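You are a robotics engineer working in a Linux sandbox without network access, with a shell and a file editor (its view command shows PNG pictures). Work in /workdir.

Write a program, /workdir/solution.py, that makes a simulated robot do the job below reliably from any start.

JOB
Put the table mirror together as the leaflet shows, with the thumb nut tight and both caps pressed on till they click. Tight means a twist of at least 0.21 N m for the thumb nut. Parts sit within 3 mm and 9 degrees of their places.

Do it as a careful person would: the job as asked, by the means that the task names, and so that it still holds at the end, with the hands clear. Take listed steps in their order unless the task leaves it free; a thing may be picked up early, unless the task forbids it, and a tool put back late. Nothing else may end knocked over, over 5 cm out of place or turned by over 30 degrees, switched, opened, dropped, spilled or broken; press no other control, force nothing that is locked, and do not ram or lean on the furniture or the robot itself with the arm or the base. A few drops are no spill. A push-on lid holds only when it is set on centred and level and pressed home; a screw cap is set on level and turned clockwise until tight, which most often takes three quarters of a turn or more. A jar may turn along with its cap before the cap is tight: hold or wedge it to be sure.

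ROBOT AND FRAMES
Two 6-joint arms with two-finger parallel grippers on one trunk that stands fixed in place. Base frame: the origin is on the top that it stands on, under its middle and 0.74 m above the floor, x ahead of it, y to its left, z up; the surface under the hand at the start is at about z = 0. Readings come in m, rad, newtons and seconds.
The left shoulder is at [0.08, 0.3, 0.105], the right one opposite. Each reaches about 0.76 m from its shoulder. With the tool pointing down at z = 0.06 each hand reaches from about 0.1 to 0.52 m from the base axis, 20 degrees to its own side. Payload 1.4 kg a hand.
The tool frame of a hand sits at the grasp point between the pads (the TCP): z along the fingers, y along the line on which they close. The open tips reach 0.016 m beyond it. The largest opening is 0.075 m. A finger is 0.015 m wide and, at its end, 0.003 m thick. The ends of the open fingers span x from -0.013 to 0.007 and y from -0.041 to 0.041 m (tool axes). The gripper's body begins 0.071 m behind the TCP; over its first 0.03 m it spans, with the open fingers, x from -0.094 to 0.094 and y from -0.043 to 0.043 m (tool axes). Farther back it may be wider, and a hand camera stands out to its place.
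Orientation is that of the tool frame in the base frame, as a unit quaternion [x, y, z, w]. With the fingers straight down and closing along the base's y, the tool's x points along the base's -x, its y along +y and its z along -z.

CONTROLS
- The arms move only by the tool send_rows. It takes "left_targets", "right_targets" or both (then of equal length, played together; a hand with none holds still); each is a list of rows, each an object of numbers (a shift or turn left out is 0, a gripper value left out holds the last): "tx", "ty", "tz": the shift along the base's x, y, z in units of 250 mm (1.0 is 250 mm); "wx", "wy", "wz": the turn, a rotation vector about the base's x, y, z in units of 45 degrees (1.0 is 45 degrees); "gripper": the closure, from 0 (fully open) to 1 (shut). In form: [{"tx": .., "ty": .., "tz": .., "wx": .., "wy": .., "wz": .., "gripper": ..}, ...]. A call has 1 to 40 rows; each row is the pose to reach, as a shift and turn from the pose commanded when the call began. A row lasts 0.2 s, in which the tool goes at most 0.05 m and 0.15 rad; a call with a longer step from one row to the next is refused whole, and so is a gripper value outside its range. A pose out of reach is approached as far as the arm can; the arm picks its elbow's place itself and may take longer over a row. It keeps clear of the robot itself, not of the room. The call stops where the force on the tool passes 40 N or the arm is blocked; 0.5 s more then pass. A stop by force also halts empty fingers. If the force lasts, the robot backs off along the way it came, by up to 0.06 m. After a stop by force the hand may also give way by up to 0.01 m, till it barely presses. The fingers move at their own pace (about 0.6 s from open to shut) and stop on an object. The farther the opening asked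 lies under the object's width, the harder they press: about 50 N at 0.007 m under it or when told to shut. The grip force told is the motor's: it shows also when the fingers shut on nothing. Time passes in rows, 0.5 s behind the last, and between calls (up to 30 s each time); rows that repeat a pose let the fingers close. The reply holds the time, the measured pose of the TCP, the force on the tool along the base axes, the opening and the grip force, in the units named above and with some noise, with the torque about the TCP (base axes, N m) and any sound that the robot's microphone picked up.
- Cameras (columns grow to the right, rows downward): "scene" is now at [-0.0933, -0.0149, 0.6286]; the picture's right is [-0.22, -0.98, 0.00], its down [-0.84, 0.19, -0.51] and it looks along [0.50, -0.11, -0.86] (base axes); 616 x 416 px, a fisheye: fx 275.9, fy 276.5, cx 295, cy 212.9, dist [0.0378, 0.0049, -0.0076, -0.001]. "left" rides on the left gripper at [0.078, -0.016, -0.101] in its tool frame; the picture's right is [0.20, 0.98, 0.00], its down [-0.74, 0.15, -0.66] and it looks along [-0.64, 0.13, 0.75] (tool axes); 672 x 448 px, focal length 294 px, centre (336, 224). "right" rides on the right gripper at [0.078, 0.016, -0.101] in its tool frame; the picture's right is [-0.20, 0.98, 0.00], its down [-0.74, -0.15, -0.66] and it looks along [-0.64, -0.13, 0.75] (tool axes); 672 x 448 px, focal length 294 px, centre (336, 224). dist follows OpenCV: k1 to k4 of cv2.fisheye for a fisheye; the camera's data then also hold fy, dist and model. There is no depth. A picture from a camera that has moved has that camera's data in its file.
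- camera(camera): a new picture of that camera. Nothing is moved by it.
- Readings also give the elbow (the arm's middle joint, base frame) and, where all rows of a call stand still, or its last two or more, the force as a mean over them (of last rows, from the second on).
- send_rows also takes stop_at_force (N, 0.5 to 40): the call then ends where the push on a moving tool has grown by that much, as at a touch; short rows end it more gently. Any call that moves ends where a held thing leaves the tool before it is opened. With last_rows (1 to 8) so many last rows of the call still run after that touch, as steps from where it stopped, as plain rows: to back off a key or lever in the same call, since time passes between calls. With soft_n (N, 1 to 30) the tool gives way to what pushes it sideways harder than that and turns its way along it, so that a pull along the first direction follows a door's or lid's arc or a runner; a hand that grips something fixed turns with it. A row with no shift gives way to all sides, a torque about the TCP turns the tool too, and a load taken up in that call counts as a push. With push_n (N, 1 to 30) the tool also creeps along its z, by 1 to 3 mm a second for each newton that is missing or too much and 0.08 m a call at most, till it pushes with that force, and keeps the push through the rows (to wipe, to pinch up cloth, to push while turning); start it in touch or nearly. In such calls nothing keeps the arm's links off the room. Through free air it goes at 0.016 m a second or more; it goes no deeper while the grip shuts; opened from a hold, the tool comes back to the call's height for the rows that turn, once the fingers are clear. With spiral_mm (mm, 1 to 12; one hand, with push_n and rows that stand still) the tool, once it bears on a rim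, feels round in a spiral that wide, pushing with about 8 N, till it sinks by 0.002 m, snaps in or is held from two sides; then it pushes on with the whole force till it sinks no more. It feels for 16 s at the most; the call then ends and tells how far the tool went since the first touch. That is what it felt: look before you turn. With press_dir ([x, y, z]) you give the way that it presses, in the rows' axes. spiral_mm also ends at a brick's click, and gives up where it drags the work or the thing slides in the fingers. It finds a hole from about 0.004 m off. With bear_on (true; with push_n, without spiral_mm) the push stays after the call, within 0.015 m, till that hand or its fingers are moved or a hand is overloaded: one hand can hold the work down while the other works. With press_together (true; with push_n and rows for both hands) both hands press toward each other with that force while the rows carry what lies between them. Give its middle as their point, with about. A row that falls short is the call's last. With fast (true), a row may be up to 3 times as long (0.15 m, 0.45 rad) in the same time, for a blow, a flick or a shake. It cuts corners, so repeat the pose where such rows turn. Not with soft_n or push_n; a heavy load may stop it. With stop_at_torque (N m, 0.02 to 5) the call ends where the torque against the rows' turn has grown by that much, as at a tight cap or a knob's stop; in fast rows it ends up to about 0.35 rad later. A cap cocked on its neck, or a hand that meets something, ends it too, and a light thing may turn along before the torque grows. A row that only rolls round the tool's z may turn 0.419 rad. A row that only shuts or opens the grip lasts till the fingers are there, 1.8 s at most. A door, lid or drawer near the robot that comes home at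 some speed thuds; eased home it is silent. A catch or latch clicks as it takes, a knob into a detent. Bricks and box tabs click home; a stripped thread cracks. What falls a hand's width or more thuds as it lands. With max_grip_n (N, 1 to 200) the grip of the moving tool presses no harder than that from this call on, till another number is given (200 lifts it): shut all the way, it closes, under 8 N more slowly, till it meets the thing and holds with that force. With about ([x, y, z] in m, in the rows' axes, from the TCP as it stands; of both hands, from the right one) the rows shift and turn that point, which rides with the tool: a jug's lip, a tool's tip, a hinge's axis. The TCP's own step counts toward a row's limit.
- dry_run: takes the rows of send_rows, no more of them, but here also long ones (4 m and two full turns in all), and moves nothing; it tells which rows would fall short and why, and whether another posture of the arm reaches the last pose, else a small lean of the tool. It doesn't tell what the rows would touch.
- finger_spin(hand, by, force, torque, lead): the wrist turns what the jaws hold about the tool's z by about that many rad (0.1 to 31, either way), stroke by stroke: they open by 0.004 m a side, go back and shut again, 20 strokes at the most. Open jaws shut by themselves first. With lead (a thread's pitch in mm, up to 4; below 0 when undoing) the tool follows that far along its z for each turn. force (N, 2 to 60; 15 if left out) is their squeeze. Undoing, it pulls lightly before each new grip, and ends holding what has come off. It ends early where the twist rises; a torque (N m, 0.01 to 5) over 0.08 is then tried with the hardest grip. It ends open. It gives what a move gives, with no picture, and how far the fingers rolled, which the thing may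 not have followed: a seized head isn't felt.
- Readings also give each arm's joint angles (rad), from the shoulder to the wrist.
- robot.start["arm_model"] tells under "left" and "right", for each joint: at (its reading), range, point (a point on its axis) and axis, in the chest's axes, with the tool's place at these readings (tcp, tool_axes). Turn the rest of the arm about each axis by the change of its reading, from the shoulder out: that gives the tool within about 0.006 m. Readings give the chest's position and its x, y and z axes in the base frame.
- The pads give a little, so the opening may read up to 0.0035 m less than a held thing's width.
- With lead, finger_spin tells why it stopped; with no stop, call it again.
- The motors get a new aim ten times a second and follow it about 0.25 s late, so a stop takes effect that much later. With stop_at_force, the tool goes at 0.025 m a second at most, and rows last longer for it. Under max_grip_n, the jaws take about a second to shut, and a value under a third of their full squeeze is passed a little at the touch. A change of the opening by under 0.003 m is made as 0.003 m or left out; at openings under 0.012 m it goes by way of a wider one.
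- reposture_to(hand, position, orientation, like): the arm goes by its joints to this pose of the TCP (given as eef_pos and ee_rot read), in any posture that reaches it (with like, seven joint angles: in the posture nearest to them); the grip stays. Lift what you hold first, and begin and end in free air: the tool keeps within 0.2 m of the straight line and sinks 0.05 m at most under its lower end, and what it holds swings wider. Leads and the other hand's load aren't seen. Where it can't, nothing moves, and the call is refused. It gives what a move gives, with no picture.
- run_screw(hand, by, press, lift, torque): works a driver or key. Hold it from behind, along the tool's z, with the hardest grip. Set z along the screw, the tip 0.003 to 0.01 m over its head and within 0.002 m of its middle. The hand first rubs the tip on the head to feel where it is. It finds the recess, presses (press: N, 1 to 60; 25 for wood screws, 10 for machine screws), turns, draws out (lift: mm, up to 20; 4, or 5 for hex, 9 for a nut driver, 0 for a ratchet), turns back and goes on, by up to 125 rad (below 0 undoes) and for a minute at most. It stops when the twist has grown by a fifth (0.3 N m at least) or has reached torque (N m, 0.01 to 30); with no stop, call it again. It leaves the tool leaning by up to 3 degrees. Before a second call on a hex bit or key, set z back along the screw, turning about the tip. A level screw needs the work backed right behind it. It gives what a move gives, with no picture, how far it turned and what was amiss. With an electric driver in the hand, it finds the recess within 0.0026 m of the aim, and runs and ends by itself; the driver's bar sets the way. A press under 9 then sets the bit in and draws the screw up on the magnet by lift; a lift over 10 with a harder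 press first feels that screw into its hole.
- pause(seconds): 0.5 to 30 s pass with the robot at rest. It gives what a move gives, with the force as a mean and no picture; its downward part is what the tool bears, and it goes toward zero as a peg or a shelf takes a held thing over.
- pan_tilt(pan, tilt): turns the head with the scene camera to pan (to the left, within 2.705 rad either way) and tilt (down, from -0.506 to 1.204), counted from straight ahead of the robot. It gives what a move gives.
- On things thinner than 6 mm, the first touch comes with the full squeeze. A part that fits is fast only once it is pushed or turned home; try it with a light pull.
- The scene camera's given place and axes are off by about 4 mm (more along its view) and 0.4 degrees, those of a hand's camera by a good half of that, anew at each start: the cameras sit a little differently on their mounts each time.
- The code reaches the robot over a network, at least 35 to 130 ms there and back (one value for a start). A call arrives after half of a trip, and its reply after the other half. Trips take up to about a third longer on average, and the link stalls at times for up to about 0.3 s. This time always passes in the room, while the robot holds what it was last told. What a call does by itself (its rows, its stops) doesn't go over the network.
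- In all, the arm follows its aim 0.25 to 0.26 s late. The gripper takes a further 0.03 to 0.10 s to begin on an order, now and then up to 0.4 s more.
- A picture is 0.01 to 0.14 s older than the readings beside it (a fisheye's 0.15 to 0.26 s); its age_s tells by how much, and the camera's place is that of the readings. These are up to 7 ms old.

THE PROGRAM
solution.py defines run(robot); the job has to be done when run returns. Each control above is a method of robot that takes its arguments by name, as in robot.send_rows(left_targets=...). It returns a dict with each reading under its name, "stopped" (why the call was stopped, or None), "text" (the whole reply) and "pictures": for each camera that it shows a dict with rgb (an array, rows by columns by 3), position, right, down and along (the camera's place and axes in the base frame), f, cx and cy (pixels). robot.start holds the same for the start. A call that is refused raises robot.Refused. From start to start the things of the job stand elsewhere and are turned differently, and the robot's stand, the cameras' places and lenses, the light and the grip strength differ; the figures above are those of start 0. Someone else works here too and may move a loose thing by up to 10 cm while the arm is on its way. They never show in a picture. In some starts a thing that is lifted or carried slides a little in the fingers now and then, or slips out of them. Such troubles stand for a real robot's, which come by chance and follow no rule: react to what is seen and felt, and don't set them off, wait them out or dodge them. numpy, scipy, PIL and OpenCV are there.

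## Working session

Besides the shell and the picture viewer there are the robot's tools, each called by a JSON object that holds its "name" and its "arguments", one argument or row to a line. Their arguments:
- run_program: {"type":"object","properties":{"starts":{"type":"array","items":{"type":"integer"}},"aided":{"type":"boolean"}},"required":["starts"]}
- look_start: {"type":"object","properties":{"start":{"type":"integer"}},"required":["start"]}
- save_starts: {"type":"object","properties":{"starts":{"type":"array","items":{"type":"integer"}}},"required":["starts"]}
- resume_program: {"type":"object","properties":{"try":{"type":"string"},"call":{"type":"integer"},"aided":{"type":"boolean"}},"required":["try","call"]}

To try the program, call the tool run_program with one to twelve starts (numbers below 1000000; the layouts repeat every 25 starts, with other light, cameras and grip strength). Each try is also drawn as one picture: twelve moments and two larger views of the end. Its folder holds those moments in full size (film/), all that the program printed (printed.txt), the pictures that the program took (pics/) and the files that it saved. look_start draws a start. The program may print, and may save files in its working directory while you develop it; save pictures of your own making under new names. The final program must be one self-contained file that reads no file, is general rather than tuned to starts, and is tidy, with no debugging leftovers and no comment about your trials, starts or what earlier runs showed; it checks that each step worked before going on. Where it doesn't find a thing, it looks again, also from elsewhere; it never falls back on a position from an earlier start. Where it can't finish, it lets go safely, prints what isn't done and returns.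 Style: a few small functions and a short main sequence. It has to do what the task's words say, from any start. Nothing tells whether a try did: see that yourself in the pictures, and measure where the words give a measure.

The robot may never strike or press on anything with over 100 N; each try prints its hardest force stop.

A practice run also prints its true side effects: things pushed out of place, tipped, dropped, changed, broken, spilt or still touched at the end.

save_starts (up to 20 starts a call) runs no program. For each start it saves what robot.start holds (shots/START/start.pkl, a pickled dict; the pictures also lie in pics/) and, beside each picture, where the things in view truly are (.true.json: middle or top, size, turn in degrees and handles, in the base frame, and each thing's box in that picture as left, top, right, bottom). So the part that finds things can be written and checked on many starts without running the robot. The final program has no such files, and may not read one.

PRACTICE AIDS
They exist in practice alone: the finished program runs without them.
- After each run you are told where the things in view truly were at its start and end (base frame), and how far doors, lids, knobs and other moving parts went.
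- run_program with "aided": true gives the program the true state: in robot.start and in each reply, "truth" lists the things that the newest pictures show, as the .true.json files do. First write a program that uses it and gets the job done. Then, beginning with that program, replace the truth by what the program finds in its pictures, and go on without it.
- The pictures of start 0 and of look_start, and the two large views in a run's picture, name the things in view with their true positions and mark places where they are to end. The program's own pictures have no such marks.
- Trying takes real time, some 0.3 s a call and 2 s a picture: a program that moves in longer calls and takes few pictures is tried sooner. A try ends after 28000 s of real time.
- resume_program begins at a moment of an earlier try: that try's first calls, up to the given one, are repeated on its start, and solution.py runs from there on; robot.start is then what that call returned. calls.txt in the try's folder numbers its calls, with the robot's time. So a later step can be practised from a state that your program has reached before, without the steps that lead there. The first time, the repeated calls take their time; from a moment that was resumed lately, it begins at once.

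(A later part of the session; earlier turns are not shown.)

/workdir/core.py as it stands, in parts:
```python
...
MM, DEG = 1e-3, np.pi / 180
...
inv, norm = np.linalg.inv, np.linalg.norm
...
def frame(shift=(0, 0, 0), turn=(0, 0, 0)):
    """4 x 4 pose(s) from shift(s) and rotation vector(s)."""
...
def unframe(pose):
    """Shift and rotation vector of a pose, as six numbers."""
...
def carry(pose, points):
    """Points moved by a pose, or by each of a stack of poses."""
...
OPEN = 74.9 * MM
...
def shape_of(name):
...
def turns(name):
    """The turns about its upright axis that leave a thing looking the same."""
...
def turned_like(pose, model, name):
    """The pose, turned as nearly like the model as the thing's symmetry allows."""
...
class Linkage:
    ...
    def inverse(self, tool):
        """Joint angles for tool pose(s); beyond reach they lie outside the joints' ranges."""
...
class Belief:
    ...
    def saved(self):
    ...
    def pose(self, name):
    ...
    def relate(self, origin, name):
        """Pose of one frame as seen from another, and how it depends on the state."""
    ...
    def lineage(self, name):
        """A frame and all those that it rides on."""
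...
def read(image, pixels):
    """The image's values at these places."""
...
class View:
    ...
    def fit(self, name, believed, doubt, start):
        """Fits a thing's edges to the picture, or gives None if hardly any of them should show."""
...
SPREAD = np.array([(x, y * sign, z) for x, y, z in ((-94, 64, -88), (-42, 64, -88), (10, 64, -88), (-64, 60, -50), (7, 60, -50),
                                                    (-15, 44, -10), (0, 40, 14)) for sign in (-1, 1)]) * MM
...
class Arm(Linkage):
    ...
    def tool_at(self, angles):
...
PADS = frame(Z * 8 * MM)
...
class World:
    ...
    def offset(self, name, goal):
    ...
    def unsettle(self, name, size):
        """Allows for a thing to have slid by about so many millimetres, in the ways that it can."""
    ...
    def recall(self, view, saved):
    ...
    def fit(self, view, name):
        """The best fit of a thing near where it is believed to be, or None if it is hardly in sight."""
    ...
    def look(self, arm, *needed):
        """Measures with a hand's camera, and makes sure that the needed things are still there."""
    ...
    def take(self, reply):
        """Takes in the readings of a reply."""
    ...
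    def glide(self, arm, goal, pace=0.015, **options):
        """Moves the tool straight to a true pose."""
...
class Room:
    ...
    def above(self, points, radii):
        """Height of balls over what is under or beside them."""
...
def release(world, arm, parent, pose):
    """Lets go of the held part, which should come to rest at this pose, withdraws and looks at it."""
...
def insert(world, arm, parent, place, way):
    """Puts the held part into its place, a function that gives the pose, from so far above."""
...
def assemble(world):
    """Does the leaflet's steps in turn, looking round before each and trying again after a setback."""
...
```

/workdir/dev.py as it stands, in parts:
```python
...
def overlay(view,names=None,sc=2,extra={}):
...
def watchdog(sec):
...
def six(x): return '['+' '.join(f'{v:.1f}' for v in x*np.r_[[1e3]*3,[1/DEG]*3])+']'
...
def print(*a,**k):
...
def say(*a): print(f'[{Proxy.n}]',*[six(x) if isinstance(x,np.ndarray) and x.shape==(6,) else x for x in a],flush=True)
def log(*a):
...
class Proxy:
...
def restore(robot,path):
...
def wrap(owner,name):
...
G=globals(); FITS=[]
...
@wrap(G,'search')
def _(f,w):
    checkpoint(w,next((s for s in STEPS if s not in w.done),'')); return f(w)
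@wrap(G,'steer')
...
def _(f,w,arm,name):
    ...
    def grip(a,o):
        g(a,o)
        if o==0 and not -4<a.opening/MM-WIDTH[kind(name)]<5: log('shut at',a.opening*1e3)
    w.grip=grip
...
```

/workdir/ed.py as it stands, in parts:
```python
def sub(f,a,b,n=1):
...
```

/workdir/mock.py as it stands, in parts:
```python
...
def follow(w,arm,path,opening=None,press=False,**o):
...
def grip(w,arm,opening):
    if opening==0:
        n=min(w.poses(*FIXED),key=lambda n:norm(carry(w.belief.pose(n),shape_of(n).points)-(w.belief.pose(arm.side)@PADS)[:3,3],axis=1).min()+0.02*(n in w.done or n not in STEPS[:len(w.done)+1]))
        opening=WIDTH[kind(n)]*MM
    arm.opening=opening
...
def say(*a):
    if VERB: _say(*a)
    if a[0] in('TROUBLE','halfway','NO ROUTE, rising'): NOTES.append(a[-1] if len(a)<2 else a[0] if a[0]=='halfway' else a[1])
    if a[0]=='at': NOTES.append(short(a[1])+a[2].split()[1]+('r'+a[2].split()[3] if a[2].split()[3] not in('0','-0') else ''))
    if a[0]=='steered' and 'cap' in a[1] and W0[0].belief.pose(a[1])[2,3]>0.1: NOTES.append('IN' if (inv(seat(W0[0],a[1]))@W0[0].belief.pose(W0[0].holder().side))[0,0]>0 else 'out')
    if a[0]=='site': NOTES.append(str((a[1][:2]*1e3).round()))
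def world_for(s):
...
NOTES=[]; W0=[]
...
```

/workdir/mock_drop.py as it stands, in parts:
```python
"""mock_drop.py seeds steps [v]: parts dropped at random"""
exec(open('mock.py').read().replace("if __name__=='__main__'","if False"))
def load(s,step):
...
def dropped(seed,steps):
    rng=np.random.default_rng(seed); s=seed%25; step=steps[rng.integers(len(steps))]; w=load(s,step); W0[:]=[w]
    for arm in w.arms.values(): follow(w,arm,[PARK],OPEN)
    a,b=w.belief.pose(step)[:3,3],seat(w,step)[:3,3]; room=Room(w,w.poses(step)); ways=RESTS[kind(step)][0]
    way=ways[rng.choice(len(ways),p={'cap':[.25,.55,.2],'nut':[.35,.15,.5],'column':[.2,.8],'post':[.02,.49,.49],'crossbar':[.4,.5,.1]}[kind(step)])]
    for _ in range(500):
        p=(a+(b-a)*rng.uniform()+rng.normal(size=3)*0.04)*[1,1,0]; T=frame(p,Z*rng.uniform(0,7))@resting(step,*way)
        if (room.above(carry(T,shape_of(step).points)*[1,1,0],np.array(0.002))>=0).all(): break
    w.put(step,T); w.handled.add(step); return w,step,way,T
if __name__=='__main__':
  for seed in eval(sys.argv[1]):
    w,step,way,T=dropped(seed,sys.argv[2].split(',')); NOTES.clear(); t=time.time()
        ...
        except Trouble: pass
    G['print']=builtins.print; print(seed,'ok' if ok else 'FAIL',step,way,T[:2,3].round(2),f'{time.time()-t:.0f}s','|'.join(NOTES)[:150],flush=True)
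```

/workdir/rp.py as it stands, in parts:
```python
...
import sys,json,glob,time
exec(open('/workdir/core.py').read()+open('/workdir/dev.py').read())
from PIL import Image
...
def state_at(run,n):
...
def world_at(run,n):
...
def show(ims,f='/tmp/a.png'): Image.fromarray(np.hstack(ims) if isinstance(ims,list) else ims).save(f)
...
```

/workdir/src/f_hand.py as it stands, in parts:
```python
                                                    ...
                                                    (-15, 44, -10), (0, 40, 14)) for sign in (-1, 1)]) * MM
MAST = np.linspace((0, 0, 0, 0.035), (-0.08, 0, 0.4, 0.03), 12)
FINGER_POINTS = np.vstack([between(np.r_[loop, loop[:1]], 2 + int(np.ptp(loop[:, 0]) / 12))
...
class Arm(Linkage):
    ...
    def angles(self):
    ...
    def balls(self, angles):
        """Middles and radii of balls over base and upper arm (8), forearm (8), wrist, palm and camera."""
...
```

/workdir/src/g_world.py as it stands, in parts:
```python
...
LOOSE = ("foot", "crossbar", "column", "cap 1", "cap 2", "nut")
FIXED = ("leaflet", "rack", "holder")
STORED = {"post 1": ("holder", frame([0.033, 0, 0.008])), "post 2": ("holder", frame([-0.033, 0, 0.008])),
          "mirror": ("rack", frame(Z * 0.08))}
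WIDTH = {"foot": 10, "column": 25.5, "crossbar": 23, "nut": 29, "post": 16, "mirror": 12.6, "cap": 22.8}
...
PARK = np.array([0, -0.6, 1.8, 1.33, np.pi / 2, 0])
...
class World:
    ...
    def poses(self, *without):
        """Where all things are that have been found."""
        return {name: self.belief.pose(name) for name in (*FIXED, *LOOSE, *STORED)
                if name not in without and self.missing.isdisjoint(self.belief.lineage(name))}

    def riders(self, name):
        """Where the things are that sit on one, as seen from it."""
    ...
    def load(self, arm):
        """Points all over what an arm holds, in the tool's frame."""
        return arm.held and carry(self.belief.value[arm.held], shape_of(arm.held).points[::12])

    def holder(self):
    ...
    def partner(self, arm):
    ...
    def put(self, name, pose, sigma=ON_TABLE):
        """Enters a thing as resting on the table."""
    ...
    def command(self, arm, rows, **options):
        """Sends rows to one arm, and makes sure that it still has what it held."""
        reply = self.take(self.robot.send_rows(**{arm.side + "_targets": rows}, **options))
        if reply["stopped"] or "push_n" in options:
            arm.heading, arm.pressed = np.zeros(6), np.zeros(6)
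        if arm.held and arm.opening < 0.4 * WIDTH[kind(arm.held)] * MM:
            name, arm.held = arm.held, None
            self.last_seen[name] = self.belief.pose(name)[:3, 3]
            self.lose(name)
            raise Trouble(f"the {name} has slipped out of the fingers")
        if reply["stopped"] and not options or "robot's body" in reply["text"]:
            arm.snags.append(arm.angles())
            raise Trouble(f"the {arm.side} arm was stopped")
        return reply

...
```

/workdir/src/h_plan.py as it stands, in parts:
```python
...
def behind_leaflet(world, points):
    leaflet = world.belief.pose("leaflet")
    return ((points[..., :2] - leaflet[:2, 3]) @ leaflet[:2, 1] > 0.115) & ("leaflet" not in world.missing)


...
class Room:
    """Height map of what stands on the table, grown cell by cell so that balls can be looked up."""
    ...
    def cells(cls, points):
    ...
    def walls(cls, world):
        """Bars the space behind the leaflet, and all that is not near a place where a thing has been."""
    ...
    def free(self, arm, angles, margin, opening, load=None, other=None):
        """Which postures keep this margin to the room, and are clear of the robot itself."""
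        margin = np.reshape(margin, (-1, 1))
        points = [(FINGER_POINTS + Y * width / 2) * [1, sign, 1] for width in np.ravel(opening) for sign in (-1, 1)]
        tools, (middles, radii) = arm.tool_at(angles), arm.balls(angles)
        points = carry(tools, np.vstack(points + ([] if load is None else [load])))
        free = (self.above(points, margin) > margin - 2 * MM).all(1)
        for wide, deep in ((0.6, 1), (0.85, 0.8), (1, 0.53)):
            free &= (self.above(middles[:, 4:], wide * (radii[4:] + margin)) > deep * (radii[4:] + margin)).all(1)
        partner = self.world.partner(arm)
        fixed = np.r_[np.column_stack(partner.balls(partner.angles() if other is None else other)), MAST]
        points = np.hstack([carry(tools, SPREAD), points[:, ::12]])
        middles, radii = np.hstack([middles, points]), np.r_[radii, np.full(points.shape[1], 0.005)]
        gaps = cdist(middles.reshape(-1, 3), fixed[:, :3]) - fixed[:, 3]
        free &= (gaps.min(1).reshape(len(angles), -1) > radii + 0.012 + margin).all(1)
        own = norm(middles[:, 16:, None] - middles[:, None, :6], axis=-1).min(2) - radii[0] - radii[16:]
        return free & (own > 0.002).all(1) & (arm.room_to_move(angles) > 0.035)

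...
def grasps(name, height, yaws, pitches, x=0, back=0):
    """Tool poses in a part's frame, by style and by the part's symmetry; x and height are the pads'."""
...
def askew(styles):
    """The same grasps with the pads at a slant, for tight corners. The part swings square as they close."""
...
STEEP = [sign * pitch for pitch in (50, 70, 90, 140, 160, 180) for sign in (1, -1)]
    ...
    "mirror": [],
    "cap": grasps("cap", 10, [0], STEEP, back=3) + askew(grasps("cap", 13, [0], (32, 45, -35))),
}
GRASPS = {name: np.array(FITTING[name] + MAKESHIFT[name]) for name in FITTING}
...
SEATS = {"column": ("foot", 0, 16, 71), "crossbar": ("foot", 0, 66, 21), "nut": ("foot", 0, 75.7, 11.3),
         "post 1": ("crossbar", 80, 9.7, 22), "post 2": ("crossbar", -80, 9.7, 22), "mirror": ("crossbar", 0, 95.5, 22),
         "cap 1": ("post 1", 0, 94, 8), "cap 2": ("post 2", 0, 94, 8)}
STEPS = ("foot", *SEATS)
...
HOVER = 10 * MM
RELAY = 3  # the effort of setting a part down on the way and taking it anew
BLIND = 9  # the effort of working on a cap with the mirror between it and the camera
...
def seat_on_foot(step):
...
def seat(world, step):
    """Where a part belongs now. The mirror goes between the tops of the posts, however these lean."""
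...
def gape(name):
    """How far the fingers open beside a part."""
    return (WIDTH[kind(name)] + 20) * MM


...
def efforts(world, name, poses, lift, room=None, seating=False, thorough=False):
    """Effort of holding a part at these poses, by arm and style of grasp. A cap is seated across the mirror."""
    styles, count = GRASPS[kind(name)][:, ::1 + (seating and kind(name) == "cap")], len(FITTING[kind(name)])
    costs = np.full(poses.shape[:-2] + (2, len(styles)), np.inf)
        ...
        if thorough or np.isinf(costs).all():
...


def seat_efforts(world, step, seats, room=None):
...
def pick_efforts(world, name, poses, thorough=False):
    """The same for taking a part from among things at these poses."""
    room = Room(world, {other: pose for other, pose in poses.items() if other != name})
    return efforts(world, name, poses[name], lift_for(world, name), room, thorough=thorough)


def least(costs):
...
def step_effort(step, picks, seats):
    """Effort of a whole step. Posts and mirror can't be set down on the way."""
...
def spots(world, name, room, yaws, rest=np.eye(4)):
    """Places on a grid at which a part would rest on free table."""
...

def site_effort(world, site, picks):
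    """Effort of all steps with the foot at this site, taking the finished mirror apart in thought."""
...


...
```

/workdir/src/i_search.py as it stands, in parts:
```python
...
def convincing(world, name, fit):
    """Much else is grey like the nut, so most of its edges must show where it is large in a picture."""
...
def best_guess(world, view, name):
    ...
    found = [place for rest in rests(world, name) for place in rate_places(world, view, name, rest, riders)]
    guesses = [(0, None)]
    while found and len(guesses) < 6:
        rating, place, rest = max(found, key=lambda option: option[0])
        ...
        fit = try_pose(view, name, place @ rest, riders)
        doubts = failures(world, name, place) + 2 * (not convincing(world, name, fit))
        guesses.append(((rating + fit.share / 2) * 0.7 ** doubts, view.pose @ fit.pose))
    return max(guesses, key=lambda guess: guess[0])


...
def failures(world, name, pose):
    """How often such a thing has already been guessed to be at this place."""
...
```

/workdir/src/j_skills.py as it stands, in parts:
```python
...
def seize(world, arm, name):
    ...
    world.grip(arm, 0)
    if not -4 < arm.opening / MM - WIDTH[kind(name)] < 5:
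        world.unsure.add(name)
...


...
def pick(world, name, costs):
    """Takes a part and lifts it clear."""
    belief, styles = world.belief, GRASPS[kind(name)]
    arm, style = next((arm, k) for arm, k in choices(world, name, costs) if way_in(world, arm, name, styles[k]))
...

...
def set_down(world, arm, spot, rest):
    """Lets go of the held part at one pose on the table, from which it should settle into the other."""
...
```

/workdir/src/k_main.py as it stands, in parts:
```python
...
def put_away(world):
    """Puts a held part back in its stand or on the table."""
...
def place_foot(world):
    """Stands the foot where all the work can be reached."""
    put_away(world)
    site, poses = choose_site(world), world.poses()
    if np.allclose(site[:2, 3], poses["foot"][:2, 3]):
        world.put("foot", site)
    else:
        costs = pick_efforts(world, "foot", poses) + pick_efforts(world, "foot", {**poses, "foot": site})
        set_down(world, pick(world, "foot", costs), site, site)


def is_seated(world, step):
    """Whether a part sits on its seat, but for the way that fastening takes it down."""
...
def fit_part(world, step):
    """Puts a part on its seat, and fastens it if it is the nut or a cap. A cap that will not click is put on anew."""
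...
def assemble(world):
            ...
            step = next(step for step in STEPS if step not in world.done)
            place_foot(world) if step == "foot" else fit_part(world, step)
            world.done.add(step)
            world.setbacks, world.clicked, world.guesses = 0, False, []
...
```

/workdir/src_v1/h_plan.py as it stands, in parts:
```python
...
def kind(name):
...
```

```bash
cd /workdir && cp -r src src_v5 && cat > e1.py <<'EOF'
from ed import sub
# clearance to the robot itself
sub('f_hand.py','MAST = np.linspace((0, 0, 0, 0.035)','MAST = np.linspace((0, 0, 0, 0.048)')
sub('h_plan.py','''        fixed = np.r_[np.column_stack(partner.balls(partner.angles() if other is None else other)), MAST]
''','''        fixed = np.r_[np.column_stack(partner.balls(partner.angles() if other is None else other)), MAST]
        fixed[:-len(MAST), 3] += np.where(np.arange(len(fixed) - len(MAST)) < 8, 0.012, 0.028)
''')
sub('g_world.py','''or "robot's body" in reply["text"]:''','''or "would meet" in reply["text"]:''')
# the foot with its riders
sub('g_world.py','''        """Where all things are that have been found."""
        return {name: self.belief.pose(name) for name in (*FIXED, *LOOSE, *STORED)
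                if name not in without and self.missing.isdisjoint(self.belief.lineage(name))}
''','''        """Where all things are that have been found, but for these and what rides on them."""
        return {name: self.belief.pose(name) for name in (*FIXED, *LOOSE, *STORED)
                if self.missing.union(without).isdisjoint(self.belief.lineage(name))}
''')
sub('g_world.py','''        return arm.held and carry(self.belief.value[arm.held], shape_of(arm.held).points[::12])
''','''        return arm.held and np.vstack([carry(self.belief.relate(arm.side, name)[0], shape_of(name).points[::12])
                                       for name in (arm.held, *self.riders(arm.held))])

    def handle(self, name):
        """What a thing is taken by: the foot by the nut, once that is tight."""
        return "nut" if name == "foot" and "nut" in self.done else kind(name)
''')
sub('h_plan.py','''    """How far the fingers open beside a part."""
    return (WIDTH[kind(name)] + 20) * MM
''','''    """How far the fingers open beside a part, or beside the nut on the foot."""
    return (WIDTH["nut" if name == "foot" else kind(name)] + 20) * MM


def styles_of(world, name):
    """The grasps for a part as it is now."""
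    if world.handle(name) == kind(name):
        return GRASPS[kind(name)]
    return world.belief.value["nut"] @ GRASPS["nut"][0].reshape(2, -1, 4, 4).swapaxes(0, 1)
''')
sub('h_plan.py','styles, count = GRASPS[kind(name)][:, ::1','styles, count = styles_of(world, name)[:, ::1')
sub('h_plan.py','''for other, pose in poses.items() if other != name})''','''for other, pose in poses.items() if name not in world.belief.lineage(other)})''')
s=open('src/h_plan.py').read(); a=s.index('def site_effort'); 
s=s[:a]+'''def site_effort(world, site, steps, picks):
    """Effort of these steps with the foot at a site, undoing them in thought from the last to the first."""
    start = world.poses()
    poses = {**start, **{step: site @ seat_on_foot(step) for step in STEPS[:STEPS.index(steps[-1]) + 1]}}
    room, total = Room(world, poses), 0
    if not all(room.free(arm, PARK[None], 15 * MM, OPEN, other=PARK) for arm in world.arms.values()):
        return np.inf
    for step in reversed(steps):
        if np.isfinite(total):
            poses[step] = start[step]
            seats = seat_efforts(world, step, site @ seat_on_foot(step), Room(world, poses))
            total += step_effort(step, pick_efforts(world, step, poses), seats)
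    if np.isfinite(total) and not np.allclose(site[:2, 3], start["foot"][:2, 3]):
        total += least(picks["foot"] + pick_efforts(world, "foot", poses))
    return total


def choose_site(world, steps):
    """Where the foot should stand so that these steps are within easy reach, or None if no place suits."""
    picks = {name: pick_efforts(world, name, world.poses(*set(steps[:k]))) for k, name in enumerate(steps)}
    picks["foot"] = pick_efforts(world, "foot", world.poses())
    here = world.belief.pose("foot") @ turns("foot")[:1 if world.riders("foot") else 2]
    if world.done and site_effort(world, here[0], steps, picks) < EASY * len(steps):
        return here[0]
    sites = np.r_[here, spots(world, "foot", Room(world, world.poses("foot")), range(0, 360, 15))]
    costs = -1.0 * (np.arange(len(sites)) < len(here))
    for step in sorted(steps, key=lambda step: step not in STORED):
        live = np.isfinite(costs)
        if live.any():
            costs[live] += step_effort(step, picks[step], seat_efforts(world, step, sites[live] @ seat_on_foot(step)))
    tried = [(np.inf, -1)]
    while np.isfinite(costs.min()) and len(tried) < 80 and np.isfinite([cost for cost, _ in tried]).sum() < 6:
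        k = costs.argmin()
        tried.append((site_effort(world, sites[k], steps, picks), k))
        costs[norm((sites - sites[k])[:, :2] @ [0.06, 0, 0, 1], axis=1) < 0.03] += 0.5
        costs[k] = np.inf
    cost, k = min(tried)
    return sites[k] if np.isfinite(cost) else None


'''
open('src/h_plan.py','w').write(s)
sub('h_plan.py','world.poses(*set(steps[:k]))','world.poses(*steps[:k])')
sub('h_plan.py','''RELAY = 3 ''','''EASY = 3  # the usual effort of a step
RELAY = 3 ''')
sub('j_skills.py','arm.opening / MM - WIDTH[kind(name)] < 5','arm.opening / MM - WIDTH[world.handle(name)] < 5')
sub('j_skills.py','belief, styles = world.belief, GRASPS[kind(name)]','belief, styles = world.belief, styles_of(world, name)')
sub('k_main.py','''    """Stands the foot where all the work can be reached."""
    put_away(world)
    site, poses = choose_site(world), world.poses()
    if np.allclose(site[:2, 3], poses["foot"][:2, 3]):
        world.put("foot", site)
    else:
        costs = pick_efforts(world, "foot", poses) + pick_efforts(world, "foot", {**poses, "foot": site})
        set_down(world, pick(world, "foot", costs), site, site)
''','''    """Stands the foot where the work that is left can be reached, or else that up to the nut."""
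    put_away(world)
    steps, poses = [step for step in SEATS if step not in world.done], world.poses()
    site = choose_site(world, steps)
    if site is None and "nut" in steps:
        site = choose_site(world, steps[:steps.index("nut") + 1])
    if site is None or np.allclose(site, poses["foot"]):
        return
    if np.allclose(site[:2, 3], poses["foot"][:2, 3]):
        return world.put("foot", site)
    costs = pick_efforts(world, "foot", poses) + pick_efforts(world, "foot", {**poses, "foot": site})
    set_down(world, pick(world, "foot", costs), site, site)
''')
sub('k_main.py','''            place_foot(world) if step == "foot" else fit_part(world, step)
''','''            if step == "foot" or step in ("column", "post 1", "mirror") and not world.holder() and not is_seated(world, step):
                place_foot(world)
            if step != "foot":
                fit_part(world, step)
''')
# more grasps for a cap that lies on its side
sub('h_plan.py','''    "cap": grasps("cap", 10, [0], STEEP, back=3) + askew(grasps("cap", 13, [0], (32, 45, -35))),''',
'''    "cap": grasps("cap", 10, [0], STEEP + [115, -115], back=3)
    + askew(grasps("cap", 13, [0], (32, 45, -35)) + grasps("cap", 10, [0], (55, 90, 125, -55, -90, -125, 145, -145), back=4)),''')
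sub('/workdir/dev.py','''def _(f,w):
    s=f(w); log('site',unframe(s)); return s''','''def _(f,w,steps):
    t=time.process_time(); s=f(w,steps); log('site','none' if s is None else 'stay' if np.allclose(s,w.belief.pose('foot')) else unframe(s),len(steps),f'{time.process_time()-t:.0f}s',' '.join(EFF[:1]+sorted(EFF,key=float)[:1])); EFF.clear(); return s
EFF=[]
@wrap(G,'site_effort')
def _(f,*a):
    c=f(*a); EFF.append(f'{c:.1f}'); return c''')
sub('/workdir/dev.py',"WIDTH[kind(name)]<5: log(","WIDTH[w.handle(name)]<5: log(")
sub('/workdir/mock.py',"NOTES.append(str((a[1][:2]*1e3).round()))","NOTES.append((a[1] if isinstance(a[1],str) else str(np.r_[a[1][:2]*1e3,a[1][5]/DEG].round().astype(int)))+' '+a[-1])")
sub('/workdir/mock.py',"        opening=WIDTH[kind(n)]*MM","        if 'nut' in w.done and norm((w.belief.pose('nut')-w.belief.pose(arm.side))[:3,3])<0.03: n='nut'\n        opening=WIDTH[kind(n)]*MM")
EOF
python e1.py; python build.py; export OMP_NUM_THREADS=1; python - <<'EOF'
import json
L=json.load(open('/workdir/layouts.json'))
def add(s,name,c,yaw): 
    if not any(t['name']==name and abs(t['centre'][0]-c[0])<0.01 and abs(t['centre'][1]-c[1])<0.01 for t in L[str(s)]): L[str(s)].append(dict(name=name,centre=c,yaw=yaw))
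add(16,'thumb nut',[0.233,-0.396,0.008],-124); add(21,'post cap',[0.295,-0.494,0.009],-131); add(23,'leaflet',[0.618,-0.141,0.133],-89)
json.dump(L,open('/workdir/layouts.json','w'))
for s in range(25):
    n=[t['name'] for t in L[str(s)]]
    if len(n)!=10: print(s,len(n),[k for k in ('leaflet','thumb nut') if k not in n],n.count('post cap'))
EOF
timeout 300 python mock.py "[16,1,21]" | cut -c1-300
```

```text
9 9 [] 1
16 24s 390 MB 4 171 [120 -60  90] 21.7 21.7|foo0|stay 20.6 20.6|col15|cro40|halfway|cro12|nut0|nut0|stay 12.0 12.0|pos115|the fingers have missed the post 1|stay 12.0 12.0|pos115|the fingers have missed the post 1|stay 12.0 12.0|pos115|the fingers have missed the post 1|stay 12.0 12.0|pos115|the fin
1 20s 393 MB 4 146 [ 300 -120   75] 21.5 18.5|foo0|stay 17.3 17.3|col15|cro12|nut0|nut0|stay 12.6 12.6|pos125|the fingers have missed the post 1|stay 12.6 12.6|pos125|the fingers have missed the post 1|stay 12.6 12.6|pos115|the fingers have missed the post 1|stay 12.6 12.6|pos125|the fingers have mi
21 21s 396 MB 4 145 [140  40  90] 18.3 18.3|foo0|stay 16.9 16.9|col15|cro12|nut0|nut0|stay 12.2 12.2|pos115|the fingers have missed the post 1|stay 12.2 12.2|pos115|the fingers have missed the post 1|stay 12.2 12.2|pos125|the fingers have missed the post 1|stay 12.2 12.2|pos115|the fingers have miss
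```

```bash
cd /workdir && sed -i 's/n=min(w.poses(\*FIXED),key/n=min(set(w.poses())-set(FIXED),key/' mock.py && cat > mock_move.py <<'EOF'
"""mock_move.py seeds : the foot is moved and turned before a step"""
exec(open('mock_drop.py').read().replace("if __name__=='__main__':\n  for seed","if False:\n  for seed"))
for seed in eval(sys.argv[1]):
    rng=np.random.default_rng(seed); s=seed%25; step=['column','crossbar','nut','post 1','post 1','post 2','mirror','cap 1'][rng.integers(8)]; w=load(s,step); W0[:]=[w]
    for arm in w.arms.values(): follow(w,arm,[PARK],OPEN)
    room=Room(w,w.poses('foot')); F=w.belief.pose('foot'); pts=np.vstack([carry(w.belief.relate('foot',n)[0],shape_of(n).points[::7]) for n in ['foot',*w.riders('foot')]])
    for _ in range(300):
        a=rng.uniform(0,7); T=frame(F[:3,3]+rng.uniform(0.04,0.1)*np.array([np.cos(a),np.sin(a),0]),Z*(unframe(F)[5]+rng.uniform(-0.5,0.5)))
        if (room.above(carry(T,pts),np.array(0.005))>=-1e-4).all(): break
    w.put('foot',T); NOTES.clear(); t=time.time()
    if not VERB: G['print']=lambda *a,**k:None
    assemble(w)
    G['print']=builtins.print; print(seed,'ok' if len(w.done)==9 else 'FAIL',step,T[:2,3].round(2),round(unframe(T)[5]/DEG),f'{time.time()-t:.0f}s','|'.join(NOTES)[:260],flush=True)
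EOF
cat > t_x.py <<'EOF'
exec(open('mock.py').read().replace("if __name__=='__main__'","if False"))
def ck(run,n):
    class R: start={}
    R.Refused=Refused
    return restore(None,f'runs/{run}/ck_{n:03d}.pkl'),R
for run,n in (('030_start241',41),('030_start226',None)):
    import glob
    if n is None: n=[int(f[-7:-4]) for f in sorted(glob.glob(f'runs/{run}/ck_*')) if len(pickle.load(gzip.open(f))['w']['done'])==4][0]
    w,R=ck(run,n); w.robot=R; w.setbacks=0; W0[:]=[w]; NOTES.clear(); G['print']=lambda *a,**k:None; assemble(w); G['print']=builtins.print; print(run,len(w.done),'|'.join(NOTES)[:400])
EOF
export OMP_NUM_THREADS=1; (timeout 300 python t_x.py > /tmp/x.txt 2>&1 &); timeout 300 python mock.py "[16,1,21]" | cut -c1-300; sleep 15; cat /tmp/x.txt
```

```text
16 24s 390 MB 9 219 [120 -60  90] 21.7 21.7|foo0|stay 20.6 20.6|col15|cro40|halfway|cro12|nut0|nut0|stay 12.0 12.0|pos115|pos225|stay 8.5 8.5|mir25|cap130|out|cap230|out
1 25s 393 MB 9 191 [ 300 -120   75] 21.5 18.5|foo0|stay 17.3 17.3|col15|cro12|nut0|nut0|stay 12.6 12.6|pos125|pos215|stay 9.1 9.1|mir35|cap138|out|cap230|out
21 18s 396 MB 9 193 [140  40  90] 18.3 18.3|foo0|stay 16.9 16.9|col15|cro12|nut0|nut0|stay 12.2 12.2|pos115|pos215|stay 8.9 8.9|mir25|cap145|out|cap222|out
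030_start241 6 none inf inf|none inf inf|none inf inf|none inf inf|col15|cro40|halfway|cro12|nut0|nut0|none inf inf|pos115|pos215|none inf inf|the seat of the mirror is out of reach|none inf inf|the seat of the mirror is out of reach|none inf inf|the seat of the mirror is out of reach|none inf inf|the seat of the mirror is out of reach|none inf inf|the seat of the mirror is out of reach|none inf inf|the seat of 
030_start226 9 [ 220  -60 -105] 23.5 14.2|foo1|pos115|pos215|stay 9.5 9.5|mir25|cap130|out|cap245|out
```

```bash
cd /workdir && cat > t_x.py <<'EOF'
exec(open('mock.py').read().replace("if __name__=='__main__'","if False"))
def ext(w,arm,q):
    m,r=arm.balls(q); lf=w.belief.pose('leaflet'); return ((m[:,:2]-lf[:2,3])@lf[:2,1]+r).max()
w=restore(None,'runs/030_start241/ck_041.pkl'); a=w.arms['left']
print('241',ext(w,a,PARK),ext(w,a,a.inverse(a.start_tool)),a.tool_at(PARK)[:3,3],a.start_tool[:3,3], unframe(w.belief.pose('leaflet')))
m,r=a.balls(PARK); print(m.min(0),m.max(0))
for s in range(25):
    w=world_for(s); a=w.arms['left']; print(s,round(unframe(w.belief.pose('leaflet'))[5]/DEG),round(ext(w,a,PARK)*1e3),round(ext(w,a,a.inverse(a.start_tool))*1e3),a.start_tool[:3,3],end=' | ')
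EOF
export OMP_NUM_THREADS=1; timeout 300 python t_x.py
```

```text
241 0.07891887099349876 0.13410399951937568 [0.24 0.3  0.25] [0.3  0.24 0.13] [ 0.55 -0.03 -0.    0.    0.   -0.74]
[-0.07  0.27  0.06] [0.25 0.33 0.47]
0 -47 -16 102 [0.31 0.29 0.13]
1 -46 3 119 [0.31 0.29 0.12]
2 -42 -25 80 [0.3  0.29 0.14]
3 -51 -37 90 [0.31 0.3  0.14]
4 -84 -291 -112 [0.31 0.29 0.12]
5 -92 -371 -96 [0.4  0.29 0.13]
6 -49 -81 108 [0.4  0.29 0.11]
7 -88 -321 -46 [0.4  0.29 0.11]
8 -88 -335 -61 [0.4  0.29 0.11]
9 -92 -345 -163 [0.31 0.29 0.12]
10 -88 -256 18 [0.4  0.29 0.11]
11 -93 -330 -55 [0.4  0.29 0.12]
12 -45 -47 66 [0.31 0.3  0.12]
13 -47 -68 50 [0.31 0.29 0.13]
14 -47 -61 56 [0.31 0.29 0.12]
15 -45 -13 100 [0.31 0.3  0.13]
16 -43 73 128 [0.3  0.24 0.13]
17 -43 -36 72 [0.31 0.29 0.12]
18 3 57 50 [0.39 0.22 0.13]
19 -44 -35 76 [0.31 0.29 0.13]
20 -89 -317 -42 [0.4  0.29 0.11]
21 -90 -351 -76 [0.4  0.29 0.11]
22 -45 50 110 [0.3  0.24 0.15]
23 -89 -337 -62 [0.4  0.29 0.11]
24 -44 -51 60 [0.31 0.3  0.13]
```

View /workdir/runs/030_start241/film.png

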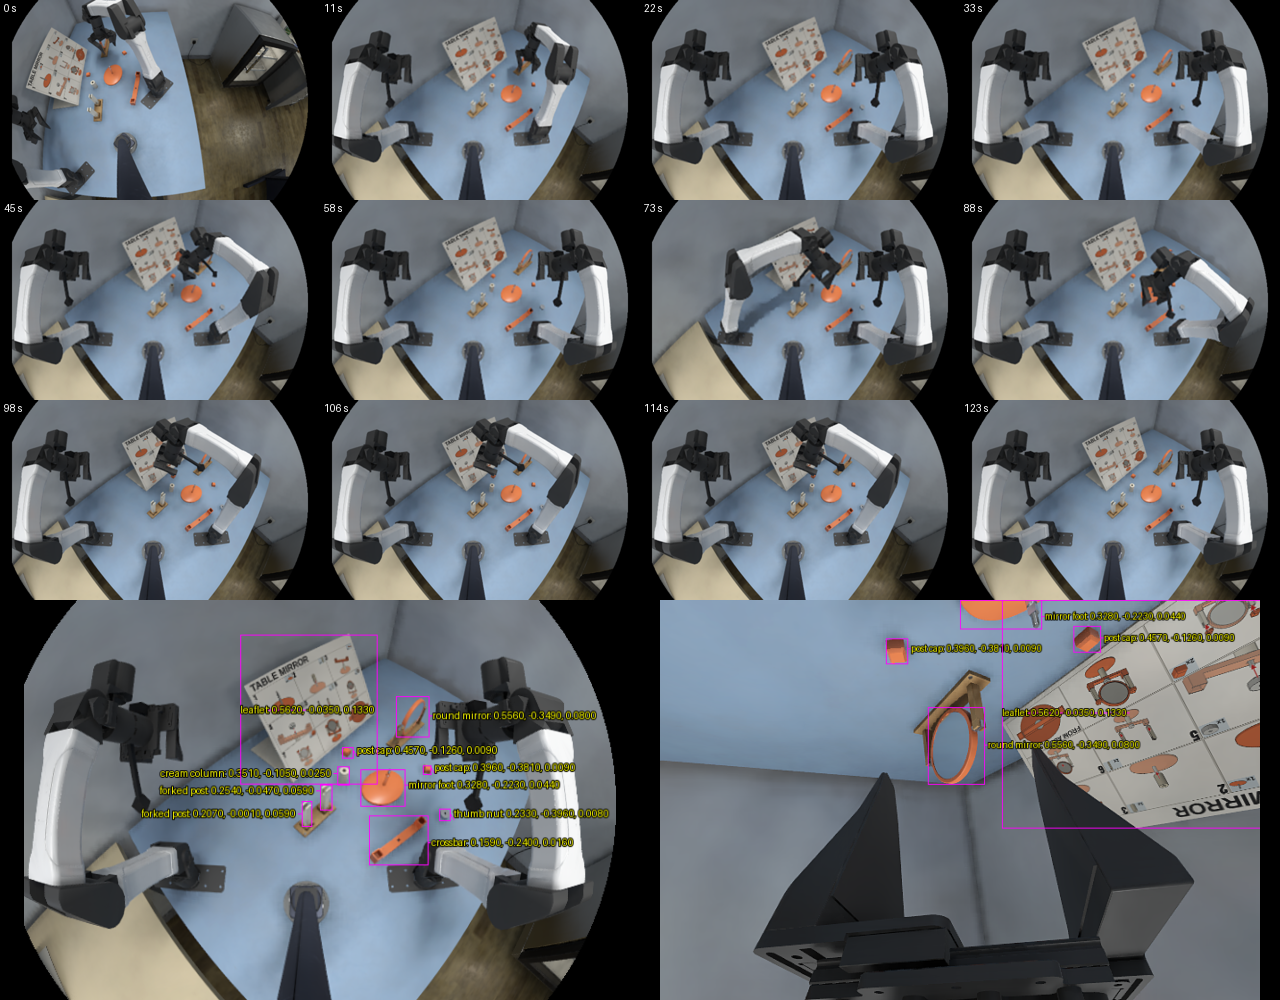

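```bash
cd /workdir && cat > e1.py <<'EOF'
from ed import sub
sub('h_plan.py','''    leaflet = world.belief.pose("leaflet")
    return ((points[..., :2] - leaflet[:2, 3]) @ leaflet[:2, 1] > 0.115) & ("leaflet" not in world.missing)
''','''    """Where the wall may be: just behind the leaflet, but no nearer than the hands were at the start."""
    leaflet = world.belief.pose("leaflet")
    hands = [carry(inv(leaflet) @ arm.start_tool, SPREAD)[:, 1].max() - 0.01 for arm in world.arms.values()]
    return ((points[..., :2] - leaflet[:2, 3]) @ leaflet[:2, 1] > max(0.115, *hands)) & ("leaflet" not in world.missing)
''')
sub('i_search.py','''        doubts = failures(world, name, place) + 2 * (not convincing(world, name, fit))
''','''        doubts = failures(world, name, place) + 2 * (not convincing(world, name, fit)) + remote[Room.cells(place[:3, 3])]
''')
sub('i_search.py','''    guesses = [(0, None)]
''','''    guesses, remote = [(0, None)], Room.walls(world) & (name not in ("foot", *FIXED))
''')
EOF
python e1.py; python build.py; export OMP_NUM_THREADS=1
python - <<'EOF'
import sys; sys.path.insert(0,'/workdir')
from rp import *
pickle.dump(state_at('030_start246',307),gzip.open('/workdir/st246.pkl','wb'))
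EOF
cat > x1.py <<'EOF'
def run(robot):
    watchdog(600); robot=Proxy(robot); w=restore(robot,'/workdir/st246.pkl'); arm=w.arms['left']; b=w.belief; name='post 1'
    goal=lambda: turned_like(seat(w,name),b.pose(name),name)
    w.look(arm,'foot','crossbar',name); G0=goal(); tool=G0@inv(b.value[name]); q0=arm.q.copy()
    def tell(tag,r): say(tag,w.offset(name,G0),'F',np.array(r['left_ft_force']),'M',np.array(r['left_moment']),'dq',((arm.q-q0)*1e3).round(),'hd',arm.heading)
    tell('rest',w.take(robot.pause(seconds=0.5)))
    for h in (23,21,19,17,15,12,9,6):
        tell(h,w.glide(arm,frame(Z*h*MM)@tool,pace=0.004,press=True))
    w.look(arm,'foot','crossbar',name); say('seen',w.offset(name,goal()))
    tell('ease',w.glide(arm,b.pose(arm.side)))
    w.look(arm,'foot','crossbar',name); say('seen',w.offset(name,goal()))
    release(w,arm,'crossbar',seat(w,name)); say('end',w.offset(name,goal()))
EOF
python build.py dev.py x1.py; (timeout 1000 sh -c 'nice python mock.py "range(25)" > /tmp/m0.txt 2>&1' > /dev/null 2>&1 &); (timeout 1000 nice python mock_move.py "range(40)" > /tmp/mv.txt 2>&1 &)
```

```text
(no output)
```

{"name": "resume_program", "arguments": {
  "try": "030_start246",
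  "call": 307,
  "aided": true
}}

```text
start 246: the program ran to its end; ended at 671 s after 16 calls; force stops 0; side effects: none; picture: runs/031_start246/film.png
truly, at the start (base frame, m): mirror foot middle [0.31, -0.101, 0.044], turned 140.0 degrees; cream column middle [0.442, -0.025, 0.025], turned -140.0 degrees; crossbar middle [0.239, 0.196, 0.016], turned 69.0 degrees; forked post middle [0.396, 0.153, 0.059], turned -90.0 degrees; forked post middle [0.396, 0.087, 0.059], turned -90.0 degrees; round mirror middle [0.396, -0.34, 0.08], turned -90.0 degrees; thumb nut middle [0.447, -0.206, 0.008], turned -148.0 degrees; post cap middle [0.185, -0.06, 0.009], turned 29.0 degrees; leaflet middle [0.624, -0.094, 0.133], turned -90.0 degrees
truly, at the end (base frame, m): mirror foot middle [0.14, 0.021, 0.044], turned 71.0 degrees; cream column middle [0.141, 0.021, 0.041], turned -80.0 degrees; crossbar middle [0.14, 0.021, 0.082], turned 70.0 degrees; forked post middle [0.396, 0.153, 0.059], turned -90.0 degrees; forked post middle [0.16, 0.099, 0.141], turned -110.0 degrees; round mirror middle [0.396, -0.34, 0.08], turned -90.0 degrees; thumb nut middle [0.14, 0.021, 0.083], turned 45.0 degrees; post cap middle [0.295, -0.494, 0.009], turned -131.0 degrees; post cap middle [0.185, -0.06, 0.009], turned 29.0 degrees
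tored [[1.0, 1.0, -2.0, 1.0, 0.0, 1.0], [1.0, 0.0, -1.0, 1.0, 0.0, 1.0]]
[308] look l pos1 91/222 foo 99/72 cro 97/110 col 90/61 nut 91/222 | foo(3,-2,-1 y-0 t0/0) cro(3,-2,-0 y-1 t0/0) pos1(10,-5,2 y1 t0/11)
[309] rest [-0.1 0.7 25.8 0.3 0.0 -0.0] F [-1.3  1.6 -2.8] M [ 0.03 -0.03  0.04] dq [-0.0 1000.0 -1000.0 0.0 -0.0 -0.0] hd [-1000.0 1000.0 -1000.0 -57.3 -57.3 -57.3]
[310] 23 [0.6 -1.1 22.1 -0.2 -0.1 -0.1] F [-0.4 -1.5  1.8] M [ 0.06 -0.02 -0.06] dq [-1000.0 2000.0 11000.0 -458.4 -515.7 57.3] hd [-1000.0 1000.0 1000.0 -57.3 -57.3 57.3]
[311] 21 [0.2 -1.6 20.4 -0.3 -0.1 -0.1] F [ 0.3 -1.4  1.1] M [ 0.07 -0.01  0.01] dq [-3000.0 -1000.0 19000.0 -744.8 -630.3 114.6] hd [-1000.0 -1000.0 1000.0 -57.3 -57.3 57.3]
[312] 19 [0.0 -1.8 19.4 -0.4 -0.1 0.0] F [-0.3 -1.6  2.7] M [0.04 0.   0.04] dq [-2000.0 0.0 22000.0 -859.4 -630.3 171.9] hd [-1000.0 -1000.0 1000.0 -57.3 -57.3 57.3]
[313] 17 [0.3 -2.0 19.1 -0.4 -0.2 -0.0] F [-1.1 -1.   3.9] M [ 0.07 -0.04  0.05] dq [-3000.0 -3000.0 25000.0 -974.0 -744.8 171.9] hd [-1000.0 -1000.0 1000.0 -57.3 -57.3 57.3]
[314] 15 [0.3 -2.0 19.0 -0.2 -0.5 0.1] F [-1.1 -2.   6. ] M [ 0.08 -0.04  0.04] dq [-4000.0 -9000.0 31000.0 -1260.5 -744.8 229.2] hd [-1000.0 -1000.0 1000.0 -57.3 -57.3 57.3]
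[315] 12 [0.1 -1.9 18.8 0.0 -0.8 0.1] F [-2.2 -0.1  7.5] M [0.05 0.04 0.12] dq [-4000.0 -16000.0 38000.0 -1604.3 -744.8 229.2] hd [-1000.0 -1000.0 1000.0 -57.3 -57.3 57.3]
[316] 9 [0.1 -1.9 18.5 0.3 -1.1 0.1] F [-1.9  0.6  9.4] M [ 0.1  -0.04  0.07] dq [-4000.0 -25000.0 47000.0 -2062.6 -744.8 229.2] hd [-1000.0 -1000.0 1000.0 -57.3 -57.3 57.3]
[317] 6 [0.6 -1.6 16.6 0.4 -1.3 0.3] F [-0.3  0.5  8.9] M [0.11 0.02 0.2 ] dq [-4000.0 -27000.0 56000.0 -2578.3 -630.3 573.0] hd [-1000.0 -1000.0 1000.0 -57.3 -57.3 57.3]
[318] look l pos1 90/161 foo 99/102 cro 97/110 pos2 85/176 col 85/81 nut 89/221 | foo(3,-2,-1 y-0 t0/0) cro(2,-2,-0 y-1 t0/0) pos1(9,-4,3 y2 t2/11)
[318] seen [0.1 -1.1 17.0 0.5 -1.4 0.5]
[319] ease [0.2 -1.3 17.1 0.5 -1.7 1.1] F [ 0.5 -0.2 -1.9] M [-0.02  0.    0.1 ] dq [-6000.0 -29000.0 57000.0 -2521.0 -630.3 1145.9] hd [-1000.0 -1000.0 -1000.0 57.3 -57.3 57.3]
[320] look l pos1 90/164 foo 98/93 cro 95/114 pos2 81/174 col 85/77 nut 89/221 | foo(3,-2,-1 y-0 t0/0) cro(2,-2,0 y0 t0/0) pos1(9,-4,3 y2 t2/11)
[320] seen [0.0 -1.2 16.9 0.5 -1.7 1.3]
[323] look l foo 92/161 pos1 78/155 cro 95/99 col 94/90 nut 90/166 | pos1(8,-4,-15 y-0 t2/9)
[323] released post 1 crossbar [0.1 0.1 -0.5 1.5 -0.6 -0.4]
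[323] end [0.1 -0.1 -0.5 1.5 -0.6 -0.4]
```

```bash
cd /workdir && export OMP_NUM_THREADS=1; cat > t_x.py <<'EOF'
from rp import *
run='030_start246'; ims=[]
for n in (281,283,287,307):
    w,v=world_at(run,n); b=w.belief; name='post 1'; sv=b.saved(); out=[]
    V0=b.value[name].copy()
    for size in (0,3,9,20,30):
        w.recall(v,sv); w.unsettle(name,size); f=w.fit(v,name); d=unframe(inv(PADS)@b.relate('left',v.camera)[0]@f.pose@inv(V0)@PADS)
        out.append((f.evidence,f.pose)); print(n,size,f'{f.share:.2f} {f.count:.0f} ev {f.evidence:.0f}',six(d))
    w.recall(v,sv); sc=3
    ims+=[overlay(v,[name],sc,{name:p})[100*sc:360*sc,280*sc:370*sc] for p in (out[0][1],max(out,key=lambda o:o[0])[1])] if n!=281 else []
ims=np.hstack(ims); show(np.uint8(255*(ims/255)**0.6))
EOF
timeout 200 python t_x.py | grep -v look
```

```text
281 0 0.97 80 ev 63 [-0.7 0.1 0.0 0.0 -0.6 0.2]
281 3 0.98 82 ev 65 [-0.9 0.1 0.3 0.0 -0.3 0.2]
281 9 0.96 163 ev 124 [-1.4 0.1 0.8 0.1 0.1 0.4]
281 20 0.83 168 ev 105 [-1.8 -0.1 1.1 -0.4 0.4 0.2]
281 30 0.97 154 ev 119 [-1.7 0.2 1.0 0.2 0.3 0.4]
283 0 0.78 158 ev 95 [0.1 -0.1 -2.2 0.1 3.2 -0.4]
283 3 0.78 84 ev 52 [0.5 -0.0 0.1 -0.2 0.8 -0.4]
283 9 0.89 199 ev 122 [-0.3 -0.0 -2.0 -0.3 3.9 -1.2]
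283 20 0.98 204 ev 135 [0.5 0.1 0.0 -0.6 0.8 -1.7]
283 30 0.98 203 ev 133 [0.5 0.1 0.0 -0.6 0.8 -2.0]
287 0 0.63 158 ev 67 [-0.2 0.0 0.1 0.0 -0.3 -0.2]
287 3 0.73 159 ev 86 [-0.5 0.0 0.2 0.0 -0.8 -0.2]
287 9 0.80 188 ev 98 [-1.5 0.2 0.8 -0.4 0.6 -0.9]
287 20 0.89 223 ev 110 [-5.2 0.7 2.1 -0.2 7.6 -2.3]
287 30 0.86 218 ev 100 [-6.0 0.8 2.6 -0.0 9.2 -1.8]
307 0 0.92 222 ev 116 [0.0 -0.0 0.0 0.0 -0.1 0.0]
307 3 0.92 222 ev 116 [-0.1 -0.0 0.0 0.0 0.0 0.0]
307 9 0.91 220 ev 113 [-0.1 0.0 0.1 0.0 0.2 -0.0]
307 20 0.92 223 ev 115 [-0.0 -0.0 0.0 0.0 -0.0 0.2]
307 30 0.88 189 ev 114 [-0.4 -0.1 0.1 -0.3 0.6 -0.2]
```

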